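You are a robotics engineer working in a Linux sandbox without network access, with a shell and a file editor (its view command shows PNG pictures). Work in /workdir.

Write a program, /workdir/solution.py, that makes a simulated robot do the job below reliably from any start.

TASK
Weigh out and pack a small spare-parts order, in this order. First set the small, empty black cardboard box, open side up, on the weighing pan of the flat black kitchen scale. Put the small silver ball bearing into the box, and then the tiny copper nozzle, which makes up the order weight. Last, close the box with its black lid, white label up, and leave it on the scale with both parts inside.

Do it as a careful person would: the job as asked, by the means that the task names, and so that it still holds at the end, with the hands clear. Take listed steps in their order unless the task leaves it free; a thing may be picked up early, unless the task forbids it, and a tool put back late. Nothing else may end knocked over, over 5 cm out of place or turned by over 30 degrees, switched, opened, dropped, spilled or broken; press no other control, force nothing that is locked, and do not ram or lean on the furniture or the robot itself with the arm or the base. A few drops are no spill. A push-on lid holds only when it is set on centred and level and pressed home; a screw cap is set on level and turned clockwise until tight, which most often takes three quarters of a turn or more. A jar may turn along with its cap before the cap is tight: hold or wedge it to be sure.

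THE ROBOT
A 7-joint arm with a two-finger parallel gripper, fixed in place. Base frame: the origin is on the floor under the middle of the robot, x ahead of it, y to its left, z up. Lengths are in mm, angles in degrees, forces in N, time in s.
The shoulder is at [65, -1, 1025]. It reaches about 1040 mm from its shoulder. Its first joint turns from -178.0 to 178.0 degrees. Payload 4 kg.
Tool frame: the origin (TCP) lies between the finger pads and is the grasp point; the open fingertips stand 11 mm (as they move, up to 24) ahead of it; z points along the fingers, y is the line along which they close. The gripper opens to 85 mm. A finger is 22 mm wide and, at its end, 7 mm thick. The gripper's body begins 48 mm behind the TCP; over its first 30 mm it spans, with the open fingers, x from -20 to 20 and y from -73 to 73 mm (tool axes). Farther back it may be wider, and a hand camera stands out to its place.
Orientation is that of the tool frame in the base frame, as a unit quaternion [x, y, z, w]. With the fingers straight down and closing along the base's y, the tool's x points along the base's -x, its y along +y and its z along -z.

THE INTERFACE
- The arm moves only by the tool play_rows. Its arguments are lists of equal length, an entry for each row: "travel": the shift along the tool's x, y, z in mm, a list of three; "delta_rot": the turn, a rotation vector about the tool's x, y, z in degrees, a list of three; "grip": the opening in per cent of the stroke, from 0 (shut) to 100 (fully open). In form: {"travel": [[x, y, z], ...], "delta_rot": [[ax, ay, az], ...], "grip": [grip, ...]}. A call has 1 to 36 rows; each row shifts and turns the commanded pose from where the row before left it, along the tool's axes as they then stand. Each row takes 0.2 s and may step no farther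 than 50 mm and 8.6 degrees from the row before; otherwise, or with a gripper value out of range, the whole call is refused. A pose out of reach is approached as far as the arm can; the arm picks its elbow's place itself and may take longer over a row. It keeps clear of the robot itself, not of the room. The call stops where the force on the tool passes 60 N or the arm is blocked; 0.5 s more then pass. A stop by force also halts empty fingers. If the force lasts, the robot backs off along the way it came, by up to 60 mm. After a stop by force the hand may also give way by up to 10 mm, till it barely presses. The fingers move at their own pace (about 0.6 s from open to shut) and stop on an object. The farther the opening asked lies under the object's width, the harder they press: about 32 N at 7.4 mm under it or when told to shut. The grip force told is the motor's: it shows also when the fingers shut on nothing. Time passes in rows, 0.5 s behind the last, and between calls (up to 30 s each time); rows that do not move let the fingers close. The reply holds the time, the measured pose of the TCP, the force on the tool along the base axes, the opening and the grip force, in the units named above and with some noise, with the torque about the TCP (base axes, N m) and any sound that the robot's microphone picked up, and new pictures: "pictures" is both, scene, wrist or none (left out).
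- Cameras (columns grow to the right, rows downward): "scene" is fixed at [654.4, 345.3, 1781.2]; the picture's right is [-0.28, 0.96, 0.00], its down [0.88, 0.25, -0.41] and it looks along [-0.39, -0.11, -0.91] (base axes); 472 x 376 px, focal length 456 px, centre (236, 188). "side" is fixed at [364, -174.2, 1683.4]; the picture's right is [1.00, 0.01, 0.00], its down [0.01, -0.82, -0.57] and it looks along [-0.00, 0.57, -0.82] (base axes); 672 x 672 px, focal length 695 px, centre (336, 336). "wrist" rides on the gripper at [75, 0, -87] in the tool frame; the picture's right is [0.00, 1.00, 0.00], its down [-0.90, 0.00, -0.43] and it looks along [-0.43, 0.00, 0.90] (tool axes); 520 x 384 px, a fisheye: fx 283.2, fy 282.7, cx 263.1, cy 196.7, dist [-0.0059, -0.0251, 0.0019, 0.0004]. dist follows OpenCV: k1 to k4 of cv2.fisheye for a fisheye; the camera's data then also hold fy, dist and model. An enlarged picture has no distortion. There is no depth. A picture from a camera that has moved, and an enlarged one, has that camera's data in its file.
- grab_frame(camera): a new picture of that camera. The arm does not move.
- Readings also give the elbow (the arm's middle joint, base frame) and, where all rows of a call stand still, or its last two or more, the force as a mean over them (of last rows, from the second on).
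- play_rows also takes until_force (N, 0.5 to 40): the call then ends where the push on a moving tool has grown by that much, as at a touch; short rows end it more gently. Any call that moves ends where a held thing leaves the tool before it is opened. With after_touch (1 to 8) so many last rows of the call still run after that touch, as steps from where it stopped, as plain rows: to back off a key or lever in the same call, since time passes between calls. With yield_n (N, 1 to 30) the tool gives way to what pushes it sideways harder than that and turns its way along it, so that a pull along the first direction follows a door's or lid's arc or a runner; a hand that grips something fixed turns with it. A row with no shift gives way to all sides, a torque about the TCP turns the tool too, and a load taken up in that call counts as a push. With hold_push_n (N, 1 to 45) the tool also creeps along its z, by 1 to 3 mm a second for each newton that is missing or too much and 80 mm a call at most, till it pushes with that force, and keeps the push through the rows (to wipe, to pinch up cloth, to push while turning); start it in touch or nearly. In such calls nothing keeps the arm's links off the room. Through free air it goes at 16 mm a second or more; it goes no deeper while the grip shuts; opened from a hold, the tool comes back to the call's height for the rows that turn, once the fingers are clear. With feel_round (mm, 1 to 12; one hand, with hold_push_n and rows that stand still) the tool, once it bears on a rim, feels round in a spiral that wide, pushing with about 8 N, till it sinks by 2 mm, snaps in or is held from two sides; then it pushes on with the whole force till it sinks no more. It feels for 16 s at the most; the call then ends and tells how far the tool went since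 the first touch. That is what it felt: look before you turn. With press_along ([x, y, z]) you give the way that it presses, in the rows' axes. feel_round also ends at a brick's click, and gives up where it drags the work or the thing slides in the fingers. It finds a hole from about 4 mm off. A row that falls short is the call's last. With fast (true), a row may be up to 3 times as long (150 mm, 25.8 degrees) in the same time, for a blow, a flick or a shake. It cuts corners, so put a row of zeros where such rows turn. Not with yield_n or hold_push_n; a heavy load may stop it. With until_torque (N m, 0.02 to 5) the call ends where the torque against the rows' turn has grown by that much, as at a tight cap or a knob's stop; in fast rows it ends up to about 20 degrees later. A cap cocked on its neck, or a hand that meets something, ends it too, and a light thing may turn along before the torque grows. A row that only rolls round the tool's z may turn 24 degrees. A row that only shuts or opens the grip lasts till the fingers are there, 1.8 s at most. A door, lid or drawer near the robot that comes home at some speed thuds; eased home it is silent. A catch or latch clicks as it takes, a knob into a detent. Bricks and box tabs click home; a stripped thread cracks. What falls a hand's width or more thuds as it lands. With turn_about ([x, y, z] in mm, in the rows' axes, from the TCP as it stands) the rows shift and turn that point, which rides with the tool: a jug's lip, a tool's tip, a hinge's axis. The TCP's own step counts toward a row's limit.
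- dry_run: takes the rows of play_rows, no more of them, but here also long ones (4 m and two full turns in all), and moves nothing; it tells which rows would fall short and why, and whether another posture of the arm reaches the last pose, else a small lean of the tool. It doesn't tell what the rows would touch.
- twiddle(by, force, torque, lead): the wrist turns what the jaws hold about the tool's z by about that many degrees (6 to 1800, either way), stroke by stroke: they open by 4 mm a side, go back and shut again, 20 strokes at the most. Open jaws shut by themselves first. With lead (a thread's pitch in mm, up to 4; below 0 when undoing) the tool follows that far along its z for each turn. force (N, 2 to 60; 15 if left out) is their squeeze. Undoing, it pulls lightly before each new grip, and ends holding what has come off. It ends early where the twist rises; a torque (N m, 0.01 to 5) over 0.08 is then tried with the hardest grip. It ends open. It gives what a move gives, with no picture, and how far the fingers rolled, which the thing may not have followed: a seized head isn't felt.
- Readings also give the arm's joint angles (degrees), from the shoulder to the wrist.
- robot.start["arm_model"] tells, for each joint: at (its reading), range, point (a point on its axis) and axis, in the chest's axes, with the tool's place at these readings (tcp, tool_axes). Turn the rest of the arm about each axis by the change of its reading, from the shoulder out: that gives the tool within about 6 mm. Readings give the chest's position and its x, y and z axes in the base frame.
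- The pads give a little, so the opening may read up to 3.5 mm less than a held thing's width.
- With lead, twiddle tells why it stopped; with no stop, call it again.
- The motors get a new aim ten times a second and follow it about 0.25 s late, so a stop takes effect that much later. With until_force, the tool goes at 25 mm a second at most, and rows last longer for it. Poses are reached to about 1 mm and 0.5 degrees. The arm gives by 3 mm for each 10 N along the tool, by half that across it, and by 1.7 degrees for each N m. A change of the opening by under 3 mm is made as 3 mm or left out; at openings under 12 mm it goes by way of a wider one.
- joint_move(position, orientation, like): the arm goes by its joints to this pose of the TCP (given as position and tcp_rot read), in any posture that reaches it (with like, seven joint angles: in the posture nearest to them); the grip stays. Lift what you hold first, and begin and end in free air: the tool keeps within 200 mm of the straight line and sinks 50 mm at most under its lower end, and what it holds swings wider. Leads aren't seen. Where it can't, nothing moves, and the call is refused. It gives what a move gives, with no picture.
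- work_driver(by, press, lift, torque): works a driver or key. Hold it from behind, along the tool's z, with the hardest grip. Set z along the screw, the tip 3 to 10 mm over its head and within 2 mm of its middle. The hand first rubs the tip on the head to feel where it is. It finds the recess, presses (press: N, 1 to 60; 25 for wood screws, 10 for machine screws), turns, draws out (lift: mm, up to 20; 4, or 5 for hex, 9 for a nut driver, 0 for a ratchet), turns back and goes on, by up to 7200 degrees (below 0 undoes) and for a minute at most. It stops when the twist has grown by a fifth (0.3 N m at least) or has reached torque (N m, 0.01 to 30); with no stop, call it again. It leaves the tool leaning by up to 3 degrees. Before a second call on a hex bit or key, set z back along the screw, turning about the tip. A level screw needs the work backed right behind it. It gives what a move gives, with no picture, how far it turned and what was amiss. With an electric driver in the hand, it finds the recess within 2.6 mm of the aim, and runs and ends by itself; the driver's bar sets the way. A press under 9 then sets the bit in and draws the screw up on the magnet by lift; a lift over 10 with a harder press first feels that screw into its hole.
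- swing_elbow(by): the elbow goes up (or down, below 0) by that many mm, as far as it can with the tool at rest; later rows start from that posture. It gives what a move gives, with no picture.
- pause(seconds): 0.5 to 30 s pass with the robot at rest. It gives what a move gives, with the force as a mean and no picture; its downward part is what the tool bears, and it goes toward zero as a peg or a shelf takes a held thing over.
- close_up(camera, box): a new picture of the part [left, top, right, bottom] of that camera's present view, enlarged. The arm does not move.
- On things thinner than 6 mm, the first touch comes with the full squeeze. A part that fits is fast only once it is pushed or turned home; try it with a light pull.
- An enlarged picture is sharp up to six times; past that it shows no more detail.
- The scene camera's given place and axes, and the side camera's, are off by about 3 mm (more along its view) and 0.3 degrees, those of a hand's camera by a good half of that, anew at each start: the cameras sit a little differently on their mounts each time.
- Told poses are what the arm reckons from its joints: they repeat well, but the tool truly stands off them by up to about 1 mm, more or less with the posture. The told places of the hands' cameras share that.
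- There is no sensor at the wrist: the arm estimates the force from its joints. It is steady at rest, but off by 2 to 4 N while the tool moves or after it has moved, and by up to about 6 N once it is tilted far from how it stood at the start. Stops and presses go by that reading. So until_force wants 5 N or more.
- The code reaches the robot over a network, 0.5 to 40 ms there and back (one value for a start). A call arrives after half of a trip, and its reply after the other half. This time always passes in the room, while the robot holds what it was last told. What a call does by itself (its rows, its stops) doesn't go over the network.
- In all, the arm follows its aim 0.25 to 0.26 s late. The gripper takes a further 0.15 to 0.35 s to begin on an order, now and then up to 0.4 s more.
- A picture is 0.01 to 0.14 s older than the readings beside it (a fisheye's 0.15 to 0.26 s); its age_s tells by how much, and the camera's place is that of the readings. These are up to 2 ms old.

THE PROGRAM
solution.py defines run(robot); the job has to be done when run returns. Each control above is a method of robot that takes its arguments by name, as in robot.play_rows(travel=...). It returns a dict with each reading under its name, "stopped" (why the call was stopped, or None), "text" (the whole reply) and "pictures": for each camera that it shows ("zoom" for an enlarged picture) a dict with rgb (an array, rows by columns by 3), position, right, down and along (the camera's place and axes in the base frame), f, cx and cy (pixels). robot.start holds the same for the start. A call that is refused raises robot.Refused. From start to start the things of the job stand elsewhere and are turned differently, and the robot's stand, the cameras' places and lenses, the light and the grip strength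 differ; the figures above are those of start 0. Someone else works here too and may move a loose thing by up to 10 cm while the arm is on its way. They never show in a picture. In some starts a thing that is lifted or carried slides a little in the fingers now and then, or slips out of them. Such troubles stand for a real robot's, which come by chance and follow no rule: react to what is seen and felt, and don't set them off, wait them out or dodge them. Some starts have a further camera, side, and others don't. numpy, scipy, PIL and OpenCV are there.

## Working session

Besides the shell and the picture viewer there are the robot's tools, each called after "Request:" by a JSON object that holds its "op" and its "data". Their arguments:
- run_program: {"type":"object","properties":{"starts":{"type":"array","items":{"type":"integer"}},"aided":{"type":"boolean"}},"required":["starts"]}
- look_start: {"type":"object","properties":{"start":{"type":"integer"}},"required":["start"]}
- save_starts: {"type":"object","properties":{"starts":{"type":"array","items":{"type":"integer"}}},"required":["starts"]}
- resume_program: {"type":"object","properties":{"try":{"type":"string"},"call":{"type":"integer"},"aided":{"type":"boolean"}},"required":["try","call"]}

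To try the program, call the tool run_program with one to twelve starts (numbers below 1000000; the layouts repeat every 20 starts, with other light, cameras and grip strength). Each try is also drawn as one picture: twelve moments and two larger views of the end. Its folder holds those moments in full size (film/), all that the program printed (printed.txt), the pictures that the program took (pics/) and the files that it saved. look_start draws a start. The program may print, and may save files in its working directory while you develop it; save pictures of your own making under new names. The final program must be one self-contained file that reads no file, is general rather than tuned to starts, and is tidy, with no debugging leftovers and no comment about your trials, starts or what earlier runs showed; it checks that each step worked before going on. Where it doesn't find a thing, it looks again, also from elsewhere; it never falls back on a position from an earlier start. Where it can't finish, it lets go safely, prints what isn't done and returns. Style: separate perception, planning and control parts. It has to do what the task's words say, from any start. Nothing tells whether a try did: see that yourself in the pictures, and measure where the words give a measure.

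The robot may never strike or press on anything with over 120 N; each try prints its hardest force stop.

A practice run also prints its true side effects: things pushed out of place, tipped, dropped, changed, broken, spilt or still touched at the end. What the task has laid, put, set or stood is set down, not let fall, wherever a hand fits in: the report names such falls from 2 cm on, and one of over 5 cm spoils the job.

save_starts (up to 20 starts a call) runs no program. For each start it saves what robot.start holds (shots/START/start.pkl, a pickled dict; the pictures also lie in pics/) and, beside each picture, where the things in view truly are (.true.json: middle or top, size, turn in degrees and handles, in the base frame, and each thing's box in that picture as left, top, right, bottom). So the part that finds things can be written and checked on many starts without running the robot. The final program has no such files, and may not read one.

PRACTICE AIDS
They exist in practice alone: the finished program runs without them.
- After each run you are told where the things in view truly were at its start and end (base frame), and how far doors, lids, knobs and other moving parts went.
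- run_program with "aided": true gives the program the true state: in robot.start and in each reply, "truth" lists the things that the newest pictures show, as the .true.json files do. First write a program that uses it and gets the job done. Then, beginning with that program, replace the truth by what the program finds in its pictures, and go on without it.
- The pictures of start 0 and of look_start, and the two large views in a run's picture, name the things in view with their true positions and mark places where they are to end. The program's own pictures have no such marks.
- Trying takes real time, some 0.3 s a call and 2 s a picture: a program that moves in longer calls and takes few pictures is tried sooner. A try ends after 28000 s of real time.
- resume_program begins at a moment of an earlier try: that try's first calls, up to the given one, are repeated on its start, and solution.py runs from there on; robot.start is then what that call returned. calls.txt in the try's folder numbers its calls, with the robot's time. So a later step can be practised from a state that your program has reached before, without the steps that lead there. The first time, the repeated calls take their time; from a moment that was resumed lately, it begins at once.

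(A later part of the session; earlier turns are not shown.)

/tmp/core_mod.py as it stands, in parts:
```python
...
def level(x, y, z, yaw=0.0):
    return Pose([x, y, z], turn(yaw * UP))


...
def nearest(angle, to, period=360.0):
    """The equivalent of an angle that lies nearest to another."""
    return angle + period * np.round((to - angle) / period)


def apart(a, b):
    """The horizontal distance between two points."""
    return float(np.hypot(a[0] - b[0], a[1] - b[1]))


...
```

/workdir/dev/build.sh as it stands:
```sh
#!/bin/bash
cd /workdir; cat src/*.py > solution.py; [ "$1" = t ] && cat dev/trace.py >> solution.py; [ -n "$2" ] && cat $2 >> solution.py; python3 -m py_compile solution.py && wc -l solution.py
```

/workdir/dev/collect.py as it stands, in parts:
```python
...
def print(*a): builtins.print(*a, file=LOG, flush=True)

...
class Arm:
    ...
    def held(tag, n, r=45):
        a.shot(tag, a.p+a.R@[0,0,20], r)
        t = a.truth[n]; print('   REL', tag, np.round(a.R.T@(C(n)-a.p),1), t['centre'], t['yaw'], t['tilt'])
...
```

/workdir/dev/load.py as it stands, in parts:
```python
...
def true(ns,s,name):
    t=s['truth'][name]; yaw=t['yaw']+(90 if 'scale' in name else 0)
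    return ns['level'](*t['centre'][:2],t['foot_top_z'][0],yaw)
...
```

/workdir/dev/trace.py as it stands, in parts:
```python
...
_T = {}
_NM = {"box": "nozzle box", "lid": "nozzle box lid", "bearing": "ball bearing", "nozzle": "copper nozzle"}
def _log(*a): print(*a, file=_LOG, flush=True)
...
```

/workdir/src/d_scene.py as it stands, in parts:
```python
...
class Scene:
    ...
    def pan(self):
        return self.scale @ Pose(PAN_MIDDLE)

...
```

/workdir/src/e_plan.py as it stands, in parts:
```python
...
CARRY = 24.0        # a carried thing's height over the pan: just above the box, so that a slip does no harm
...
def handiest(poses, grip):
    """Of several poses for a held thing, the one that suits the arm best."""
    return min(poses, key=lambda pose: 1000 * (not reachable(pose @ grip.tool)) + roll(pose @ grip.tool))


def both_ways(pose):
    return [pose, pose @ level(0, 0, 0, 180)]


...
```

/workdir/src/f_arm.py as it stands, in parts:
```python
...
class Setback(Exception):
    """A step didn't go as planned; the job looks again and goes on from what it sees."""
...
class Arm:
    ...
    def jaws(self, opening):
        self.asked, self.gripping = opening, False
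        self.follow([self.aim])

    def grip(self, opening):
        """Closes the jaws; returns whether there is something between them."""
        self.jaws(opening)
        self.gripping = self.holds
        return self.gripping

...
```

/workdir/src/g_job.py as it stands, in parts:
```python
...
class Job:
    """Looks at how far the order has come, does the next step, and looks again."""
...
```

```bash
cd /workdir && grep -h "^fit_box" runs/012_*/log.txt | sed -E 's/.*-> ([0-9.]+)\[([0-9.]+) ([0-9.]+) ([0-9.]+).*TRUE \[([0-9.]+), ([0-9.]+),.*/\1 \2 \3 \4 \5 \6/' | awk '{printf "%s(%.1f,%.1f,%.1f) ", $1,$2-$5,$3-$6,$4-898} END{print ""}'; for s in 13 16 17 19; do echo S$s; grep -B4 "^let_go" runs/012_start$s/log.txt | grep -v "^let_go" | cut -c1-200; done; grep -h "^contents" runs/012_start1[36]/log.txt | cut -c1-170; grep -h -B1 -A3 "n[0-9]* .*stopped in row" runs/012_start19/log.txt | tail -7 | cut -c1-180
```

```text
0.74(0.7,-0.6,-0.9) 0.74(-1.1,-0.4,-0.5) 0.81(1.1,-0.5,-0.6) 0.68(0.0,-0.9,-0.7) 0.78(-0.1,0.6,1.9) 0.65(0.2,0.5,2.2) 0.80(0.1,-0.4,-0.5) 0.63(0.5,-1.7,-0.9) 0.83(1.2,0.3,0.0) 0.72(1.1,-0.3,0.9) 0.76(0.3,0.4,-0.8) 0.75(-0.4,0.0,-0.8) 0.83(0.6,-0.4,-0.8) 0.66(0.0,-0.4,-0.2) 
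S13
   #57 play_ n6 [627.2 397.0 947.0 y29.8 t3.1] w13.3/0.0 F[2.0, 1.2, 0.4] j3=-8.6 j4=27.2 t92.4 stopped in row 6: the held thing left the tool; th 
bring_to_box( plan) RAISED Setback the thing slipped out of the fingers TRUE [481.0, 508.0, 905.0] y45.0 t0 foot898.0
   #58 play_ n1 [627.3 396.9 947.0 y29.8 t3.1] w27.9/0.1 F[2.0, 1.1, 0.2] j3=-8.6 j4=27.3 t93.5  
   #59 play_ n4 [626.5 396.9 989.0 y29.8 t5.0] w27.9/0.1 F[1.2, 1.3, 1.0] j3=-8.5 j4=24.4 t94.8  
S16
   #22 play_ n12 [551.4 392.2 947.8 y-18.9 t0.3] w51.2/0.1 F[-0.7, 2.3, 0.7] j3=-5.8 j4=48.1 t54.3  
confirm( box V12 [553.0 391.8 880.5 y161.1 t0.0]) -> None 0.4s TRUE [519.0, 435.0, 887.0] y167.0 t0 foot880.0
pick( box ([373.9 471.8 907.4 y45.0 t0.0],[373.9 471.8 907.4 y-135.0 t0.0])) RAISED Setback the box has moved TRUE [519.0, 435.0, 887.0] y167.0 t0 foot880.0
   #24 play_ n4 [551.9 392.2 990.2 y-18.8 t0.3] w51.2/0.1 F[-1.3, 0.1, 0.2] j3=-5.6 j4=41.6 t56.0  
S17
   #46 play_ n5 [469.2 374.9 948.8 y44.8 t0.3] w34.6/0.1 F[-0.2, -0.4, 0.0] j3=-16.2 j4=70.5 t82.3  
confirm( bearing V20 [468.9 375.0 881.3 y0.0 t0.0]) -> None 0.1s TRUE [482.0, 307.0, 883.0] y69.0 t0 foot880.0
pick( bearing) RAISED Setback the bearing has moved TRUE [482.0, 307.0, 883.0] y69.0 t0 foot880.0
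   #48 play_ n4 [468.0 374.5 990.9 y44.8 t0.2] w34.6/0.1 F[1.0, 0.0, -1.7] j3=-16.4 j4=65.9 t83.7  
S19
   #22 play_ n5 [599.2 320.9 947.9 y25.0 t0.3] w51.3/0.0 F[-0.5, -1.2, -0.5] j3=-13.8 j4=49.7 t56.2  
confirm( box V12 [599.1 321.5 880.4 y24.6 t0.0]) -> None 0.4s TRUE [650.0, 290.0, 887.0] y24.0 t0 foot880.0
pick( box ([443.3 469.5 908.7 y45.0 t0.0],[443.3 469.5 908.7 y-135.0 t0.0])) RAISED Setback the box has moved TRUE [650.0, 290.0, 887.0] y24.0 t0 foot880.0
   #24 play_ n4 [599.5 321.1 991.1 y25.0 t0.4] w51.3/0.0 F[1.0, -2.1, 0.7] j3=-13.7 j4=43.3 t58.0  
contents( V9 [577.8 362.0 880.4 y134.5 t0.0]) -> {} 0.0s
contents( V17 [478.9 509.7 896.9 y44.8 t0.0]) -> {} 0.0s
contents( V24 [480.4 508.7 897.7 y45.0 t0.0]) -> {} 0.0s
contents( V29 [481.2 508.6 897.7 y44.8 t0.0]) -> {} 0.0s
contents( V33 [479.9 508.0 897.3 y44.6 t0.0]) -> {bearing[481.3 502.3 899.3 y44.6 t0.0]} 0.0s
contents( V39 [479.5 507.9 897.0 y44.7 t0.0]) -> {bearing[480.9 502.3 899.0 y44.7 t0.0]} 0.0s
contents( V43 [478.7 508.7 897.7 y44.5 t0.0]) -> {bearing[481.1 501.9 899.7 y44.5 t0.0],nozzle[488.0 519.0 899.7 y-101.1 t0.0]} 0.0s
contents( V48 [479.8 507.6 896.9 y44.5 t0.0]) -> {bearing[481.2 501.9 898.9 y44.5 t0.0],nozzle[487.9 518.7 898.9 y-113.0 t0.0]} 0.0s
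contents( V9 [551.9 391.6 880.1 y161.1 t0.0]) -> {} 0.0s
contents( V16 [518.3 435.1 880.6 y167.0 t0.0]) -> {} 0.0s
contents( V24 [373.9 471.6 896.8 y45.3 t0.0]) -> {} 0.0s
contents( V29 [373.4 472.7 897.1 y45.5 t0.0]) -> {} 0.0s
contents( V33 [373.8 471.5 896.6 y45.3 t0.0]) -> {bearing[374.2 466.9 898.6 y45.3 t0.0]} 0.0s
contents( V39 [373.7 471.1 897.0 y45.4 t0.0]) -> {bearing[374.1 466.5 899.0 y45.4 t0.0]} 0.0s
contents( V43 [374.1 471.5 897.0 y45.4 t0.0]) -> {bearing[374.4 466.9 899.0 y45.4 t0.0],nozzle[383.5 481.5 899.0 y141.8 t0.0]} 0.0s
contents( V48 [373.6 471.3 897.3 y45.4 t0.0]) -> {bearing[374.0 466.7 899.3 y45.4 t0.0],nozzle[383.1 481.3 899.3 y140.9 t0.0]} 0.0s
   #50 play_ n4 [444.6 469.2 965.6 y44.8 t0.4] w51.6/0.1 F[-1.1, -1.5, 0.1] j3=-21.2 j4=53.9 t90.7  
--
   #127 play_ n16 [443.6 474.2 934.5 y44.4 t0.4] w44.1/14.6 F[-1.1, -0.9, 0.5] j3=-21.3 j4=55.7 t183.1  
   #128 play_ n20 [443.6 474.4 926.5 y44.4 t0.0] w44.7/18.1 F[0.1, -0.4, 1.6] j3=-21.1 j4=57.2 t187.6 stopped in row 20: the force on the tool changed b 
measure_lid() -> [443.9 474.8 901.6 y44.5 t0.4] 0.0s TRUE [443.0, 475.0, 908.0] y45.0 t0 foot902.0
is_closed([443.9 474.8 901.6 y44.5 t0.4] [443.8 469.8 897.0 y44.7 t0.0]) -> True 0.0s
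   #130 play_ n2 [443.7 473.8 926.6 y44.4 t0.0] w44.7/17.3 F[0.3, 0.0, 0.4] j3=-21.1 j4=57.4 t188.6  
```

```bash
cd /workdir && python3 - <<'E'
import json,glob
L={}
for i in range(20):
    for f in glob.glob(f'shots/{i}/pics/*.true.json'):
        for t in json.load(open(f))['things']:
            if t['name']=='nozzle box': L[i]=t['centre'][:2]
print(len(L))
open('dev/layouts.py','w').write('_LAY='+repr(L)+'\n')
E
cat > dev/inject.py <<'E'

# ---- dev: drop a thing on purpose, to practise recovery
def _layout(start):
    for t in start["truth"]:
        if t["name"] == "nozzle box":
            return min(_LAY, key=lambda i: apart(_LAY[i], t["centre"]))
_carry, _state = Job.carry, {}
def _carry2(self, goal):
    sc = _state.get("sc")
    if sc and self.held.kind.name == sc[0]:
        _state["sc"] = None
        name, frame, x, y, yaw = sc
        base = {"scale": self.scene.scale, "box": self.box, "bearing": self.inside.get("bearing")}[frame]
        if frame == "box": base = min(both_ways(base), key=lambda p: abs(nearest(p.yaw - 45, 0)))
        p = base([x, y, 0]); p[2] = self.scene.pan.p[2] + (12 if name == "box" else CARRY)
        g = handiest(both_ways(level(*p, base.yaw + yaw)), self.held.grip)
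        _carry(self, g)
        self.arm.jaws(self.held.grip.width + 5)
        _log("INJECTED", sc)
        raise Setback(f"injected {sc}")
    return _carry(self, goal)
Job.carry = _carry2
_run2 = run
def run(robot):
    _state["sc"] = _SC.get(_layout(robot.start))
    _run2(robot)
E
cat > dev/sc1.py <<'E'
_SC = {1: ("nozzle","scale",-40,-170,0), 2: ("nozzle","box",-5,-30,0), 3: ("nozzle","bearing",3,3,0), 4: ("lid","scale",10,-93,20),
       5: ("lid","box",-12,6,0), 7: ("lid","box",-34,-5,0), 8: ("bearing","scale",10,-85,0), 10: ("bearing","box",-23,0,0),
       11: ("bearing","box",-29,0,0), 14: ("box","scale",10,-92,20)}
E
cat dev/layouts.py dev/sc1.py dev/inject.py > /tmp/extra.py; dev/build.sh t /tmp/extra.py
```

```text
20
1317 solution.py
```

Request:
{"op": "run_program", "data": {"starts": [1,2,3,4,5,7,8,10,11,14], "aided": true}}

```text
start 1: the program ran to its end; ended at 196 s after 148 calls; force stops 0; side effects: none; picture: runs/013_start1/film.png
truly, at the start (base frame, mm): nozzle box middle [477.0, 169.0, 887.0], turned -19.0 degrees; kitchen scale pan top [444.0, 473.0, 898.0], turned -45.0 degrees; ball bearing middle [622.0, 144.0, 883.0], turned -8.0 degrees; copper nozzle middle [550.0, 231.0, 886.0], turned -136.0 degrees; nozzle box lid middle [369.0, 276.0, 886.0], turned 32.0 degrees; kitchen scale tare button middle [409.0, 360.0, 899.0], slid to -0.0 (shut 0.0, open 2.0); kitchen scale middle [431.0, 460.0, 889.0], turned -45.0 degrees
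truly, at the end (base frame, mm): nozzle box middle [442.0, 473.0, 905.0], turned 45.0 degrees; kitchen scale pan top [444.0, 473.0, 898.0], turned -45.0 degrees; ball bearing middle [443.0, 467.0, 903.0], turned 111.0 degrees; copper nozzle middle [453.0, 481.0, 903.0], turned -44.0 degrees; nozzle box lid middle [442.0, 473.0, 908.0], turned 45.0 degrees; kitchen scale middle [431.0, 460.0, 889.0], turned -45.0 degrees; kitchen scale tare button middle [409.0, 360.0, 899.0], slid to -0.0 (shut 0.0, open 2.0); frame corner screw middle [352.0, 666.0, 902.0], turned to 0.0 degrees (shut 0.0, open 1440.0); frame corner middle [390.0, 673.0, 889.0], turned -45.0 degrees; steel parts dish middle [721.0, 460.0, 901.0], turned -45.0 degrees; orange test cube middle [700.0, 608.0, 890.0], turned 5.0 degrees; white test cube middle [741.0, 586.0, 890.0], turned -20.0 degrees; blue test cube middle [759.0, 545.0, 890.0], turned -45.0 degrees; glass wash jar middle [261.0, 785.0, 925.0], turned -45.0 degrees; filament dryer dial middle [512.0, 837.0, 923.0], turned to 0.0 degrees (shut 0.0, open 180.0); spares case latch middle [803.0, 266.0, 965.0], slid to 0.0 (shut 0.0, open 26.0)
truly, parts that move: kitchen scale tare button slides from 0 (shut) to 2 (open) mm: -0 at the start, -0 to -0 on the way, -0 at the end; spares case latch slides from 0 (shut) to 26 (open) mm: 0 at the start, 0 to 0 on the way, 0 at the end; spares case lid turns from 0 (shut) to 96 (open) degrees: -0 at the start, -0 to -0 on the way, -0 at the end; frame corner screw turns from 0 (shut) to 1440 (open) degrees: 0 at the start, 0 to 0 on the way, 0 at the end; filament dryer dial turns from 0 (shut) to 180 (open) degrees: 0 at the start, 0 to 0 on the way, 0 at the end
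Trying again: injected ('nozzle', 'scale', -40, -170, 0).
Done: the box stands closed on the scale with the bearing and the nozzle in it.

start 2: the program did not end by itself; ended at 18 s after 14 calls; force stops 0; side effects: none; picture: runs/013_start2/film.png
truly, at the start (base frame, mm): nozzle box middle [543.0, 83.0, 887.0], turned -39.0 degrees; kitchen scale pan top [409.0, 437.0, 898.0], turned -45.0 degrees; ball bearing middle [605.0, 322.0, 883.0], turned 165.0 degrees; copper nozzle middle [245.0, 334.0, 886.0], turned -156.0 degrees; nozzle box lid middle [409.0, 164.0, 886.0], turned 74.0 degrees; kitchen scale tare button middle [374.0, 325.0, 899.0], slid to -0.0 (shut 0.0, open 2.0)
truly, at the end (base frame, mm): nozzle box middle [543.0, 83.0, 887.0], turned -39.0 degrees; kitchen scale pan top [409.0, 437.0, 898.0], turned -45.0 degrees; ball bearing middle [605.0, 322.0, 883.0], turned 165.0 degrees; copper nozzle middle [245.0, 334.0, 886.0], turned -156.0 degrees; nozzle box lid middle [409.0, 164.0, 886.0], turned 74.0 degrees; kitchen scale middle [396.0, 424.0, 889.0], turned -45.0 degrees; kitchen scale tare button middle [374.0, 325.0, 899.0], slid to -0.0 (shut 0.0, open 2.0); frame corner screw middle [317.0, 631.0, 902.0], turned to 0.0 degrees (shut 0.0, open 1440.0); frame corner middle [354.0, 637.0, 889.0], turned -45.0 degrees; glass wash jar middle [226.0, 750.0, 925.0], turned -45.0 degrees
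truly, parts that move: kitchen scale tare button slides from 0 (shut) to 2 (open) mm: -0 at the start, -0 to -0 on the way, -0 at the end; spares case latch slides from 0 (shut) to 26 (open) mm: 0 at the start, 0 to 0 on the way, 0 at the end; spares case lid turns from 0 (shut) to 96 (open) degrees: -0 at the start, -0 to -0 on the way, -0 at the end; frame corner screw turns from 0 (shut) to 1440 (open) degrees: 0 at the start, 0 to 0 on the way, 0 at the end

start 3: the program ran to its end; ended at 323 s after 254 calls; force stops 0; side effects: none; picture: runs/013_start3/film.png
truly, at the start (base frame, mm): nozzle box middle [486.0, 372.0, 887.0], turned 155.0 degrees; kitchen scale pan top [444.0, 543.0, 898.0], turned -45.0 degrees; ball bearing middle [515.0, 310.0, 883.0], turned -47.0 degrees; copper nozzle middle [558.0, 501.0, 886.0], turned -29.0 degrees; nozzle box lid middle [616.0, 256.0, 886.0], turned 81.0 degrees; kitchen scale tare button middle [409.0, 431.0, 899.0], slid to -0.0 (shut 0.0, open 2.0); kitchen scale middle [431.0, 531.0, 889.0], turned -45.0 degrees
truly, at the end (base frame, mm): nozzle box middle [447.0, 559.0, 905.0], turned -135.0 degrees; kitchen scale pan top [444.0, 543.0, 898.0], turned -45.0 degrees; ball bearing middle [447.0, 555.0, 903.0], turned 55.0 degrees; copper nozzle middle [455.0, 554.0, 910.0], turned -135.0 degrees; nozzle box lid middle [447.0, 559.0, 909.0], turned 45.0 degrees; kitchen scale middle [431.0, 531.0, 889.0], turned -45.0 degrees; kitchen scale tare button middle [409.0, 431.0, 899.0], slid to -0.0 (shut 0.0, open 2.0); frame corner screw middle [352.0, 737.0, 902.0], turned to 0.0 degrees (shut 0.0, open 1440.0); frame corner middle [389.0, 744.0, 889.0], turned -45.0 degrees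; steel parts dish middle [721.0, 531.0, 901.0], turned -45.0 degrees; orange test cube middle [700.0, 679.0, 890.0], turned 5.0 degrees; white test cube middle [741.0, 656.0, 890.0], turned -20.0 degrees; blue test cube middle [759.0, 615.0, 890.0], turned -45.0 degrees; glass wash jar middle [261.0, 856.0, 925.0], turned -45.0 degrees; filament dryer dial middle [512.0, 908.0, 923.0], turned to 0.0 degrees (shut 0.0, open 180.0); filament dryer cord middle [684.0, 813.0, 891.0]
truly, parts that move: kitchen scale tare button slides from 0 (shut) to 2 (open) mm: -0 at the start, -0 to -0 on the way, -0 at the end; spares case lid turns from 0 (shut) to 96 (open) degrees: -0 at the start, -0 to -0 on the way, -0 at the end; spares case latch slides from 0 (shut) to 26 (open) mm: 0 at the start, 0 to 0 on the way, 0 at the end; frame corner screw turns from 0 (shut) to 1440 (open) degrees: 0 at the start, 0 to 0 on the way, 0 at the end; filament dryer dial turns from 0 (shut) to 180 (open) degrees: 0 at the start, 0 to 0 on the way, 0 at the end
Trying again: the box has moved.
Trying again: injected ('nozzle', 'bearing', 3, 3, 0).
Trying again: the lid doesn't go on.
Trying again: the lid doesn't go on.
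Done: the box stands closed on the scale with the bearing and the nozzle in it.

start 4: the program ran to its end; ended at 199 s after 151 calls; force stops 0; side effects: none; picture: runs/013_start4/film.png
truly, at the start (base frame, mm): nozzle box middle [641.0, 82.0, 887.0], turned 173.0 degrees; kitchen scale pan top [444.0, 473.0, 898.0], turned -45.0 degrees; ball bearing middle [525.0, 359.0, 883.0], turned 149.0 degrees; copper nozzle middle [438.0, 284.0, 886.0], turned 18.0 degrees; nozzle box lid middle [620.0, 352.0, 886.0], turned -37.0 degrees; kitchen scale tare button middle [409.0, 360.0, 899.0], slid to -0.0 (shut 0.0, open 2.0); kitchen scale middle [431.0, 460.0, 889.0], turned -45.0 degrees
truly, at the end (base frame, mm): nozzle box middle [443.0, 478.0, 905.0], turned -136.0 degrees; kitchen scale pan top [444.0, 473.0, 898.0], turned -45.0 degrees; ball bearing middle [444.0, 472.0, 903.0], turned -124.0 degrees; copper nozzle middle [452.0, 489.0, 906.0], turned 44.0 degrees; nozzle box lid middle [443.0, 478.0, 908.0], turned 44.0 degrees; kitchen scale middle [431.0, 460.0, 889.0], turned -45.0 degrees; kitchen scale tare button middle [409.0, 360.0, 899.0], slid to -0.0 (shut 0.0, open 2.0); frame corner screw middle [352.0, 666.0, 902.0], turned to 0.0 degrees (shut 0.0, open 1440.0); frame corner middle [390.0, 673.0, 889.0], turned -45.0 degrees; steel parts dish middle [721.0, 460.0, 901.0], turned -45.0 degrees; orange test cube middle [700.0, 608.0, 890.0], turned 5.0 degrees; white test cube middle [741.0, 586.0, 890.0], turned -20.0 degrees; blue test cube middle [759.0, 545.0, 890.0], turned -45.0 degrees; glass wash jar middle [261.0, 785.0, 925.0], turned -45.0 degrees; filament dryer dial middle [512.0, 837.0,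 923.0], turned to 0.0 degrees (shut 0.0, open 180.0); spares case latch middle [803.0, 266.0, 965.0], slid to 0.0 (shut 0.0, open 26.0)
truly, parts that move: kitchen scale tare button slides from 0 (shut) to 2 (open) mm: -0 at the start, -0 to -0 on the way, -0 at the end; spares case latch slides from 0 (shut) to 26 (open) mm: 0 at the start, 0 to 0 on the way, 0 at the end; spares case lid turns from 0 (shut) to 96 (open) degrees: -0 at the start, -0 to -0 on the way, -0 at the end; frame corner screw turns from 0 (shut) to 1440 (open) degrees: 0 at the start, 0 to 0 on the way, 0 at the end; filament dryer dial turns from 0 (shut) to 180 (open) degrees: 0 at the start, 0 to 0 on the way, 0 at the end
Trying again: injected ('lid', 'scale', 10, -93, 20).
Done: the box stands closed on the scale with the bearing and the nozzle in it.

start 5: the program ran to its end; ended at 213 s after 162 calls; force stops 0; side effects: none; picture: runs/013_start5/film.png
truly, at the start (base frame, mm): nozzle box middle [570.0, 445.0, 887.0], turned 61.0 degrees; kitchen scale pan top [409.0, 508.0, 898.0], turned -45.0 degrees; ball bearing middle [404.0, 312.0, 883.0], turned -51.0 degrees; copper nozzle middle [556.0, 147.0, 886.0], turned -97.0 degrees; nozzle box lid middle [477.0, 202.0, 886.0], turned 71.0 degrees; kitchen scale tare button middle [374.0, 395.0, 899.0], slid to -0.0 (shut 0.0, open 2.0); kitchen scale middle [396.0, 495.0, 889.0], turned -45.0 degrees
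truly, at the end (base frame, mm): nozzle box middle [410.0, 510.0, 905.0], turned 46.0 degrees; kitchen scale pan top [409.0, 508.0, 898.0], turned -45.0 degrees; ball bearing middle [411.0, 504.0, 903.0], turned 38.0 degrees; copper nozzle middle [419.0, 520.0, 906.0], turned -74.0 degrees; nozzle box lid middle [411.0, 510.0, 908.0], turned 45.0 degrees; kitchen scale middle [396.0, 495.0, 889.0], turned -45.0 degrees; kitchen scale tare button middle [374.0, 395.0, 899.0], slid to -0.0 (shut 0.0, open 2.0); frame corner screw middle [317.0, 702.0, 902.0], turned to 0.0 degrees (shut 0.0, open 1440.0); frame corner middle [354.0, 708.0, 889.0], turned -45.0 degrees; steel parts dish middle [686.0, 495.0, 901.0], turned -45.0 degrees; orange test cube middle [664.0, 644.0, 890.0], turned 5.0 degrees; white test cube middle [705.0, 621.0, 890.0], turned -20.0 degrees; blue test cube middle [724.0, 580.0, 890.0], turned -45.0 degrees; glass wash jar middle [226.0, 820.0, 925.0], turned -45.0 degrees; spares case latch middle [768.0, 301.0, 965.0], slid to 0.0 (shut 0.0, open 26.0); filament dryer dial middle [476.0, 873.0, 923.0], turned to 0.0 degrees (shut 0.0, open 180.0)
truly, parts that move: kitchen scale tare button slides from 0 (shut) to 2 (open) mm: -0 at the start, -0 to -0 on the way, -0 at the end; spares case latch slides from 0 (shut) to 26 (open) mm: 0 at the start, 0 to 0 on the way, 0 at the end; spares case lid turns from 0 (shut) to 96 (open) degrees: -0 at the start, -0 to -0 on the way, -0 at the end; frame corner screw turns from 0 (shut) to 1440 (open) degrees: 0 at the start, 0 to 0 on the way, 0 at the end; filament dryer dial turns from 0 (shut) to 180 (open) degrees: 0 at the start, 0 to 0 on the way, 0 at the end
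Trying again: injected ('lid', 'box', -12, 6, 0).
Done: the box stands closed on the scale with the bearing and the nozzle in it.

start 7: the program ran to its end; ended at 195 s after 144 calls; force stops 0; side effects: none; picture: runs/013_start7/film.png
truly, at the start (base frame, mm): nozzle box middle [610.0, 458.0, 887.0], turned 167.0 degrees; kitchen scale pan top [444.0, 543.0, 898.0], turned -45.0 degrees; ball bearing middle [684.0, 169.0, 883.0], turned -69.0 degrees; copper nozzle middle [624.0, 335.0, 886.0], turned 78.0 degrees; nozzle box lid middle [402.0, 313.0, 886.0], turned 7.0 degrees
truly, at the end (base frame, mm): nozzle box middle [442.0, 547.0, 905.0], turned -135.0 degrees; kitchen scale pan top [444.0, 543.0, 898.0], turned -45.0 degrees; ball bearing middle [442.0, 542.0, 903.0], turned 53.0 degrees; copper nozzle middle [451.0, 558.0, 906.0], turned 100.0 degrees; nozzle box lid middle [442.0, 548.0, 908.0], turned 45.0 degrees; kitchen scale middle [431.0, 531.0, 889.0], turned -45.0 degrees; kitchen scale tare button middle [409.0, 431.0, 899.0], slid to -0.0 (shut 0.0, open 2.0); frame corner screw middle [352.0, 737.0, 902.0], turned to 0.0 degrees (shut 0.0, open 1440.0); frame corner middle [389.0, 744.0, 889.0], turned -45.0 degrees; steel parts dish middle [721.0, 531.0, 901.0], turned -45.0 degrees; orange test cube middle [700.0, 679.0, 890.0], turned 5.0 degrees; white test cube middle [741.0, 656.0, 890.0], turned -20.0 degrees; blue test cube middle [759.0, 615.0, 890.0], turned -45.0 degrees; glass wash jar middle [261.0, 856.0, 925.0], turned -45.0 degrees; filament dryer dial middle [512.0, 908.0, 923.0], turned to 0.0 degrees (shut 0.0, open 180.0); spares case latch middle [803.0, 337.0, 965.0], slid to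 0.0 (shut 0.0, open 26.0)
truly, parts that move: spares case latch slides from 0 (shut) to 26 (open) mm: 0 at the start, 0 to 0 on the way, 0 at the end; spares case lid turns from 0 (shut) to 96 (open) degrees: -0 at the start, -0 to -0 on the way, -0 at the end; kitchen scale tare button slides from 0 (shut) to 2 (open) mm: -0 at the start, -0 to -0 on the way, -0 at the end; frame corner screw turns from 0 (shut) to 1440 (open) degrees: 0 at the start, 0 to 0 on the way, 0 at the end; printer door turns from 0 (shut) to 100 (open) degrees: 57.1 at the start, 57.1 to 57.1 on the way, 57.1 at the end; filament dryer dial turns from 0 (shut) to 180 (open) degrees: 0 at the start, 0 to 0 on the way, 0 at the end
Trying again: injected ('lid', 'box', -34, -5, 0).
Done: the box stands closed on the scale with the bearing and the nozzle in it.

start 8: the program ran to its end; ended at 206 s after 152 calls; force stops 0; side effects: none; picture: runs/013_start8/film.png
truly, at the start (base frame, mm): nozzle box middle [497.0, 91.0, 887.0], turned -137.0 degrees; kitchen scale pan top [373.0, 472.0, 898.0], turned -45.0 degrees; ball bearing middle [542.0, 253.0, 883.0], turned 99.0 degrees; copper nozzle middle [569.0, 160.0, 886.0], turned 166.0 degrees; nozzle box lid middle [709.0, 127.0, 886.0], turned 150.0 degrees; spares case latch middle [733.0, 266.0, 965.0], slid to 0.0 (shut 0.0, open 26.0); spares case lid middle [805.0, 278.0, 977.0], turned to -0.0 degrees (shut 0.0, open 96.0); kitchen scale tare button middle [339.0, 360.0, 899.0], slid to -0.0 (shut 0.0, open 2.0); spares case middle [803.0, 278.0, 924.0], turned -80.0 degrees; steel parts dish middle [651.0, 460.0, 901.0], turned -45.0 degrees; kitchen scale middle [361.0, 460.0, 889.0],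 turned -45.0 degrees
truly, at the end (base frame, mm): nozzle box middle [373.0, 474.0, 905.0], turned -135.0 degrees; kitchen scale pan top [373.0, 472.0, 898.0], turned -45.0 degrees; ball bearing middle [374.0, 468.0, 903.0], turned -36.0 degrees; copper nozzle middle [382.0, 485.0, 906.0], turned -156.0 degrees; nozzle box lid middle [373.0, 475.0, 908.0], turned -135.0 degrees; kitchen scale middle [361.0, 460.0, 889.0], turned -45.0 degrees; kitchen scale tare button middle [339.0, 360.0, 899.0], slid to -0.0 (shut 0.0, open 2.0); frame corner screw middle [281.0, 666.0, 902.0], turned to 0.0 degrees (shut 0.0, open 1440.0); frame corner middle [319.0, 673.0, 889.0], turned -45.0 degrees; steel parts dish middle [651.0, 460.0, 901.0], turned -45.0 degrees; orange test cube middle [629.0, 608.0, 890.0], turned 5.0 degrees; white test cube middle [670.0, 585.0, 890.0], turned -20.0 degrees; blue test cube middle [689.0, 544.0, 890.0], turned -45.0 degrees; glass wash jar middle [191.0, 785.0, 925.0], turned -45.0 degrees; spares case latch middle [733.0, 266.0, 965.0], slid to 0.0 (shut 0.0, open 26.0); filament dryer dial middle [441.0, 837.0, 923.0], turned to 0.0 degrees (shut 0.0, open 180.0)
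truly, parts that move: spares case latch slides from 0 (shut) to 26 (open) mm: 0 at the start, 0 to 0 on the way, 0 at the end; spares case lid turns from 0 (shut) to 96 (open) degrees: -0 at the start, -0 to -0 on the way, -0 at the end; kitchen scale tare button slides from 0 (shut) to 2 (open) mm: -0 at the start, -0 to -0 on the way, -0 at the end; frame corner screw turns from 0 (shut) to 1440 (open) degrees: 0 at the start, 0 to 0 on the way, 0 at the end; printer door turns from 0 (shut) to 100 (open) degrees: 57.1 at the start, 57.1 to 57.1 on the way, 57.1 at the end; printer menu dial turns from 0 (shut) to 240 (open) degrees: 0 at the start, 0 to 0 on the way, 0 at the end; filament dryer dial turns from 0 (shut) to 180 (open) degrees: 0 at the start, 0 to 0 on the way, 0 at the end
Trying again: injected ('bearing', 'scale', 10, -85, 0).
Done: the box stands closed on the scale with the bearing and the nozzle in it.

start 10: the program ran to its end; ended at 193 s after 148 calls; force stops 0; side effects: none; picture: runs/013_start10/film.png
truly, at the start (base frame, mm): nozzle box middle [424.0, 234.0, 887.0], turned 158.0 degrees; kitchen scale pan top [409.0, 508.0, 898.0], turned -45.0 degrees; ball bearing middle [574.0, 137.0, 883.0], turned 143.0 degrees; copper nozzle middle [578.0, 279.0, 886.0], turned -49.0 degrees; nozzle box lid middle [346.0, 332.0, 886.0], turned 144.0 degrees; kitchen scale tare button middle [374.0, 395.0, 899.0], slid to -0.0 (shut 0.0, open 2.0); kitchen scale middle [396.0, 495.0, 889.0], turned -45.0 degrees
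truly, at the end (base frame, mm): nozzle box middle [407.0, 517.0, 905.0], turned -135.0 degrees; kitchen scale pan top [409.0, 508.0, 898.0], turned -45.0 degrees; ball bearing middle [403.0, 513.0, 903.0], turned 83.0 degrees; copper nozzle middle [418.0, 526.0, 906.0], turned -21.0 degrees; nozzle box lid middle [407.0, 517.0, 908.0], turned -135.0 degrees; kitchen scale middle [396.0, 495.0, 889.0], turned -45.0 degrees; kitchen scale tare button middle [374.0, 395.0, 899.0], slid to -0.0 (shut 0.0, open 2.0); frame corner screw middle [317.0, 702.0, 902.0], turned to 0.0 degrees (shut 0.0, open 1440.0); frame corner middle [354.0, 708.0, 889.0], turned -45.0 degrees; steel parts dish middle [686.0, 495.0, 901.0], turned -45.0 degrees; orange test cube middle [664.0, 644.0, 890.0], turned 5.0 degrees; white test cube middle [705.0, 621.0, 890.0], turned -20.0 degrees; blue test cube middle [724.0, 580.0, 890.0], turned -45.0 degrees; glass wash jar middle [226.0, 820.0, 925.0], turned -45.0 degrees; filament dryer dial middle [476.0, 873.0, 923.0], turned to 0.0 degrees (shut 0.0, open 180.0); filament dryer cord middle [649.0, 778.0, 891.0]
truly, parts that move: kitchen scale tare button slides from 0 (shut) to 2 (open) mm: -0 at the start, -0 to -0 on the way, -0 at the end; spares case latch slides from 0 (shut) to 26 (open) mm: 0 at the start, 0 to 0 on the way, 0 at the end; spares case lid turns from 0 (shut) to 96 (open) degrees: -0 at the start, -0 to -0 on the way, -0 at the end; frame corner screw turns from 0 (shut) to 1440 (open) degrees: 0 at the start, 0 to 0 on the way, 0 at the end; filament dryer dial turns from 0 (shut) to 180 (open) degrees: 0 at the start, 0 to 0 on the way, 0 at the end
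Trying again: injected ('bearing', 'box', -23, 0, 0).
Trying again: the nozzle has moved.
Done: the box stands closed on the scale with the bearing and the nozzle in it.

start 11: the program ran to its end; ended at 221 s after 172 calls; force stops 0; side effects: none; picture: runs/013_start11/film.png
truly, at the start (base frame, mm): nozzle box middle [586.0, 282.0, 887.0], turned -180.0 degrees; kitchen scale pan top [408.0, 579.0, 898.0], turned -45.0 degrees; ball bearing middle [647.0, 316.0, 883.0], turned 146.0 degrees; copper nozzle middle [239.0, 475.0, 886.0], turned -58.0 degrees; nozzle box lid middle [635.0, 211.0, 886.0], turned -151.0 degrees; kitchen scale tare button middle [374.0, 466.0, 899.0], slid to -0.0 (shut 0.0, open 2.0); kitchen scale middle [396.0, 566.0, 889.0], turned -45.0 degrees
truly, at the end (base frame, mm): nozzle box middle [409.0, 583.0, 905.0], turned -136.0 degrees; kitchen scale pan top [408.0, 579.0, 898.0], turned -45.0 degrees; ball bearing middle [410.0, 577.0, 903.0], turned -107.0 degrees; copper nozzle middle [418.0, 594.0, 906.0], turned -78.0 degrees; nozzle box lid middle [409.0, 583.0, 908.0], turned -136.0 degrees; kitchen scale middle [396.0, 566.0, 889.0], turned -45.0 degrees; kitchen scale tare button middle [374.0, 466.0, 899.0], slid to -0.0 (shut 0.0, open 2.0); frame corner screw middle [316.0, 772.0, 902.0], turned to 0.0 degrees (shut 0.0, open 1440.0); frame corner middle [354.0, 779.0, 889.0], turned -45.0 degrees; steel parts dish middle [686.0, 566.0, 901.0], turned -45.0 degrees; orange test cube middle [664.0, 714.0, 890.0], turned 5.0 degrees; white test cube middle [705.0, 692.0, 890.0], turned -20.0 degrees; blue test cube middle [724.0, 651.0, 890.0], turned -45.0 degrees; glass wash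 jar middle [226.0, 891.0, 925.0], turned -45.0 degrees; spares case latch middle [768.0, 372.0, 965.0], slid to 0.0 (shut 0.0, open 26.0); filament dryer dial middle [476.0, 943.0, 923.0], turned to 0.0 degrees (shut 0.0, open 180.0)
truly, parts that move: kitchen scale tare button slides from 0 (shut) to 2 (open) mm: -0 at the start, -0 to -0 on the way, -0 at the end; spares case latch slides from 0 (shut) to 26 (open) mm: 0 at the start, 0 to 0 on the way, 0 at the end; spares case lid turns from 0 (shut) to 96 (open) degrees: -0 at the start, -0 to -0 on the way, -0 at the end; frame corner screw turns from 0 (shut) to 1440 (open) degrees: 0 at the start, 0 to 0 on the way, 0 at the end; filament dryer dial turns from 0 (shut) to 180 (open) degrees: 0 at the start, 0 to 0 on the way, 0 at the end; printer door turns from 0 (shut) to 100 (open) degrees: 57.1 at the start, 57.1 to 57.1 on the way, 57.1 at the end
Trying again: the thing slipped out of the fingers.
Trying again: the thing slipped out of the fingers.
Done: the box stands closed on the scale with the bearing and the nozzle in it.

start 14: the program ran to its end; ended at 318 s after 245 calls; force stops 0; side effects: none; picture: runs/013_start14/film.png
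truly, at the start (base frame, mm): nozzle box middle [548.0, 572.0, 887.0], turned 87.0 degrees; kitchen scale pan top [409.0, 508.0, 898.0], turned -45.0 degrees; ball bearing middle [527.0, 212.0, 883.0], turned 37.0 degrees; copper nozzle middle [496.0, 275.0, 886.0], turned 168.0 degrees; nozzle box lid middle [641.0, 42.0, 886.0], turned -68.0 degrees; kitchen scale tare button middle [374.0, 395.0, 899.0], slid to -0.0 (shut 0.0, open 2.0); kitchen scale middle [396.0, 495.0, 889.0], turned -45.0 degrees; frame corner screw middle [317.0, 702.0, 902.0], turned to 0.0 degrees (shut 0.0, open 1440.0)
truly, at the end (base frame, mm): nozzle box middle [409.0, 504.0, 905.0], turned -135.0 degrees; kitchen scale pan top [409.0, 508.0, 898.0], turned -45.0 degrees; ball bearing middle [410.0, 499.0, 903.0], turned 143.0 degrees; copper nozzle middle [418.0, 515.0, 906.0], turned 163.0 degrees; nozzle box lid middle [409.0, 504.0, 908.0], turned -135.0 degrees; kitchen scale middle [396.0, 495.0, 889.0], turned -45.0 degrees; kitchen scale tare button middle [374.0, 395.0, 899.0], slid to -0.0 (shut 0.0, open 2.0); frame corner screw middle [317.0, 702.0, 902.0], turned to 0.0 degrees (shut 0.0, open 1440.0); frame corner middle [354.0, 708.0, 889.0], turned -45.0 degrees; steel parts dish middle [686.0, 495.0, 901.0], turned -45.0 degrees; orange test cube middle [664.0, 644.0, 890.0], turned 5.0 degrees; white test cube middle [705.0, 621.0, 890.0], turned -20.0 degrees; blue test cube middle [724.0, 580.0, 890.0], turned -45.0 degrees; glass wash jar middle [226.0, 820.0, 925.0], turned -45.0 degrees; spares case latch middle [768.0, 301.0, 965.0], slid to 0.0 (shut 0.0, open 26.0); filament dryer dial middle [476.0, 873.0, 923.0], turned to 0.0 degrees (shut 0.0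, open 180.0)
truly, parts that move: kitchen scale tare button slides from 0 (shut) to 2 (open) mm: -0 at the start, -0 to -0 on the way, -0 at the end; frame corner screw turns from 0 (shut) to 1440 (open) degrees: 0 at the start, 0 to 0 on the way, 0 at the end; spares case latch slides from 0 (shut) to 26 (open) mm: 0 at the start, 0 to 0 on the way, 0 at the end; spares case lid turns from 0 (shut) to 96 (open) degrees: -0 at the start, -0 to -0 on the way, -0 at the end; filament dryer dial turns from 0 (shut) to 180 (open) degrees: 0 at the start, 0 to 0 on the way, 0 at the end
Trying again: injected ('box', 'scale', 10, -92, 20).
Trying again: the box has moved.
Trying again: the box has moved.
Trying again: the box has moved.
Done: the box stands closed on the scale with the bearing and the nozzle in it.
```

```bash
cd /workdir && ls -la runs/013_start2; cat runs/013_start2/printed.txt | head; tail -5 runs/013_start2/calls.txt | cut -c1-200; tail -5 runs/013_start2/log.txt | cut -c1-200; free -m; nproc; cat /sys/fs/cgroup/memory.max /sys/fs/cgroup/cpu.max 2>/dev/null; cat /sys/fs/cgroup/memory.events 2>/dev/null; dmesg 2>/dev/null | tail -3
```

```text
total 976
drwxr-xr-x  4 agent agent   4096 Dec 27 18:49 .
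drwxr-xr-x 55 agent agent   4096 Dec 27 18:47 ..
-rw-r--r--  1 agent agent    262 Jan  1  1970 calls.txt
drwxr-xr-x  2 agent agent   4096 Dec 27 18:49 film
-rw-r--r--  1 agent agent 906035 Jan  1  1970 film.png
-rw-r--r--  1 agent agent   1580 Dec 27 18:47 log.txt
drwxr-xr-x  2 agent agent   4096 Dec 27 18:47 pics
-rw-r--r--  1 agent agent      0 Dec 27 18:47 printed.txt
-rw-r--r--  1 agent agent  63514 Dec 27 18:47 solution.py
10 14.5 s close_up
11 16.2 s play_rows
12 16.2 s close_up
13 17.8 s play_rows
14 17.8 s close_up
   #13 play_ n5 [324.8 459.2 1177.5 y60.0 t25.6] w85.3/0.1 F[-1.0, 1.1, 1.8] j3=-35.6 j4=74.3 t17.8  
calibrate_mount(({position[ 453.6   68.8 1290.5],right[ 0.2 -1.   0. ],down[-1.  -0.2 -0. ],along[ 0. -0. -1.],f400.50,cx260.10,cy365.80,age_s0.20,rgbarr(520, 520, 3)},{position[ 611.    96.6 1290.5],
measure_bench((V1,V2,V3)) -> (878.88,0.36,0.16) 2.8s
find_scale( V6 [396.6 577.7 878.9] 220) -> True 0.6s
find( box V1 [563.   89.3 878.9] 280 True) -> 0.98[544.1 84.6 878.9 y135.0 t0.0] 0.2s TRUE [543.0, 83.0, 887.0] y-39.0 t0 foot880.0
               total        used        free      shared  buff/cache   available
Mem:            3984         353        3032          13         823        3631
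Swap:              0           0           0
2
```

```bash
cd /workdir && for s in 1 4 5 7 8 10 14; do echo "== $s"; grep -A70 INJECTED runs/013_start$s/log.txt | grep -E "^(locate|is_lying|plan_grip|pick|lid_on_box|confirm)" | grep -v "locate( box) -> .*foot898" | head -5 | sed -E 's/arr\([0-9, ]+\).*\) ->/->/' | cut -c1-215; done; echo; grep -B3 "^let_go" runs/013_start11/log.txt | cut -c1-170
```

```text
== 1
locate( nozzle) -> ([589.4 279.3 880.4 y158.9 t0.0],V36) 0.1s TRUE [589.0, 278.0, 883.0] y-112.0 t86 foot880.0
is_lying(V38 (880.44,0.42,0.19) [589.4 279.3 880.4 y158.9 t0.0]) -> True 0.0s
plan_grip(nozzle [589.4 279.3 880.4 y158.9 t0.0] -> grip[5.0 -0.0 26.1 y180.0 t0.0]w8.0 0.0s TRUE [589.0, 278.0, 883.0] y-112.0 t86 foot880.0
confirm( nozzle V39 [589.4 279.3 880.4 y158.9 t0.0]) -> [590.5 278.1 880.4 y158.9 t0.0] 0.0s TRUE [589.0, 278.0, 883.0] y-112.0 t86 foot880.0
confirm( nozzle V40 [590.5 278.1 880.4 y158.9 t0.0]) -> [590.9 278.1 880.4 y158.9 t0.0] 0.0s TRUE [589.0, 278.0, 883.0] y-112.0 t86 foot880.0
== 4
lid_on_box() -> None 0.1s TRUE [520.0, 397.0, 895.0] y45.0 t24 foot880.0
locate( lid) -> ([518.1 398.3 888.6 y44.8 t23.7],V45) 0.1s TRUE [520.0, 397.0, 895.0] y45.0 t24 foot880.0
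plan_grip(lid [518.1 398.3 888.6 y44.8 t23.7] -> grip[0.0 0.0 26.4 y0.0 t0.0]w44.8 0.0s TRUE [520.0, 397.0, 895.0] y45.0 t24 foot880.0
confirm( lid V47 [518.1 398.3 888.6 y44.8 t23.7]) -> [518.7 397.7 887.9 y44.8 t23.9] 0.0s TRUE [520.0, 397.0, 895.0] y45.0 t24 foot880.0
confirm( lid V48 [518.7 397.7 887.9 y44.8 t23.9]) -> [517.8 398.8 888.6 y44.7 t23.9] 0.0s TRUE [520.0, 397.0, 895.0] y45.0 t24 foot880.0
== 5
lid_on_box() -> [401.4 496.4 911.5 y-132.5 t19.5] 0.1s TRUE [394.0, 502.0, 916.0] y47.0 t20 foot898.0
locate( lid) -> ([396.3 501.4 909.2 y47.5 t19.4],V49) 5.6s TRUE [394.0, 502.0, 916.0] y47.0 t20 foot898.0
plan_grip(lid [396.3 501.4 909.2 y47.5 t19.4] -> grip[0.0 0.0 25.1 y0.0 t0.0]w44.8 0.0s TRUE [394.0, 502.0, 916.0] y47.0 t20 foot898.0
confirm( lid V51 [396.3 501.4 909.2 y47.5 t19.4]) -> [396.6 501.3 909.4 y47.5 t20.1] 0.0s TRUE [394.0, 502.0, 916.0] y47.0 t20 foot898.0
confirm( lid V52 [396.6 501.3 909.4 y47.5 t20.1]) -> [396.5 501.6 909.6 y47.4 t20.1] 0.0s TRUE [394.0, 502.0, 916.0] y47.0 t20 foot898.0
== 7
lid_on_box() -> [426.6 508.7 905.9 y-135.6 t14.3] 0.2s TRUE [421.0, 514.0, 914.0] y44.0 t16 foot898.0
locate( lid) -> ([421.0 515.1 906.8 y44.4 t15.4],V42) 0.2s TRUE [421.0, 514.0, 914.0] y44.0 t16 foot898.0
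plan_grip(lid [421.0 515.1 906.8 y44.4 t15.4] -> grip[0.0 0.0 25.1 y0.0 t0.0]w44.8 0.0s TRUE [421.0, 514.0, 914.0] y44.0 t16 foot898.0
confirm( lid V44 [421.0 515.1 906.8 y44.4 t15.4]) -> [421.2 514.6 906.3 y44.4 t16.0] 0.0s TRUE [421.0, 514.0, 914.0] y44.0 t16 foot898.0
confirm( lid V45 [421.2 514.6 906.3 y44.4 t16.0]) -> [420.9 515.5 906.9 y44.4 t16.0] 0.0s TRUE [421.0, 514.0, 914.0] y44.0 t16 foot898.0
== 8
locate( bearing) -> ([443.6 387.4 880.9 y0.0 t1.7],V25) 0.2s TRUE [443.0, 388.0, 883.0] y-51.0 t180 foot880.0
plan_grip(bearing [443.6 387.4 880.9 y0.0 t0.0] -> grip[0.0 0.0 26.3 y120.0 t0.0]w22.0 0.1s TRUE [443.0, 388.0, 883.0] y-51.0 t180 foot880.0
confirm( bearing V27 [443.6 387.4 880.9 y0.0 t0.0]) -> [443.1 387.4 880.8 y0.0 t0.0] 0.0s TRUE [443.0, 388.0, 883.0] y-51.0 t180 foot880.0
confirm( bearing V28 [443.1 387.4 880.8 y0.0 t0.0]) -> [443.3 387.4 879.3 y0.0 t0.2] 0.0s TRUE [443.0, 388.0, 883.0] y-51.0 t180 foot880.0
pick( bearing) -> None 0.5s TRUE [443.0, 388.0, 884.0] y-51.0 t180 foot880.0
== 10
locate( nozzle) -> ([579.0 278.7 879.7 y-155.8 t0.0],V25) 0.5s TRUE [578.0, 279.0, 886.0] y-49.0 t0 foot880.0
is_lying(V27 (879.68,0.38,0.17) [579.0 278.7 879.7 y-155.8 t0.0]) -> False 0.0s
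plan_grip(nozzle [579.0 278.7 879.7 y-155.8 t0.0] -> grip[5.0 -0.0 28.1 y180.0 t0.0]w8.0 0.0s TRUE [578.0, 279.0, 886.0] y-49.0 t0 foot880.0
confirm( nozzle V28 [579.0 278.7 879.7 y-155.8 t0.0]) -> None 0.0s TRUE [517.0, 287.0, 886.0] y-48.0 t0 foot880.0
pick( nozzle) RAISED Setback the nozzle has moved TRUE [517.0, 287.0, 886.0] y-48.0 t0 foot880.0
== 14
locate( box) -> ([477.1 425.5 873.7 y51.3 t0.0],V18) 1.7s TRUE [473.0, 426.0, 897.0] y51.0 t27 foot880.0
locate( box) -> ([476.7 424.7 873.6 y51.4 t0.0],V24) 1.1s TRUE [473.0, 426.0, 897.0] y51.0 t27 foot880.0
plan_grip(box [476.7 424.7 873.6 y51.4 t0.0] -> grip[-0.0 -6.0 28.4 y-90.0 t0.0]w53.5 0.0s TRUE [473.0, 426.0, 897.0] y51.0 t27 foot880.0
confirm( box V26 [476.7 424.7 873.6 y51.4 t0.0]) -> [471.7 428.6 870.7 y52.0 t0.0] 0.6s TRUE [473.0, 426.0, 897.0] y51.0 t27 foot880.0
pick( box ([406.7 505.3 909.9 y45.0 t0.0],[406.7 505.3 909.9 y-135.0 t0.0])) RAISED Setback the box has moved TRUE [473.0, 426.0, 897.0] y51.0 t27 foot880.0

   #33 play_ n5 [534.4 369.0 933.3 y0.0 t0.4] w34.8/0.0 F[1.5, -1.4, -1.6] j3=-7.8 j4=59.5 t64.5 stopped in row 5: the held thing left the tool; th 
   #34 play_ n1 [534.6 368.6 933.5 y0.0 t0.4] w46.0/0.0 F[0.9, -0.2, -1.6] j3=-7.8 j4=59.5 t65.7  
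   #35 play_ n4 [534.7 368.7 975.6 y0.0 t0.4] w46.0/0.0 F[0.5, 1.4, -1.1] j3=-7.8 j4=54.4 t67.0  
let_go() -> None 0.0s
--
bring_to_box( plan) RAISED Setback the thing slipped out of the fingers TRUE [411.0, 579.0, 905.0] y-135.0 t0 foot898.0
   #82 play_ n1 [451.5 502.5 947.7 y59.7 t0.3] w28.3/0.1 F[1.3, -0.1, -1.2] j3=-13.5 j4=45.3 t120.5  
   #83 play_ n4 [451.3 502.9 990.2 y59.7 t0.1] w28.3/0.0 F[1.6, -0.5, -2.2] j3=-13.3 j4=38.3 t121.8  
let_go() -> None 0.0s
```

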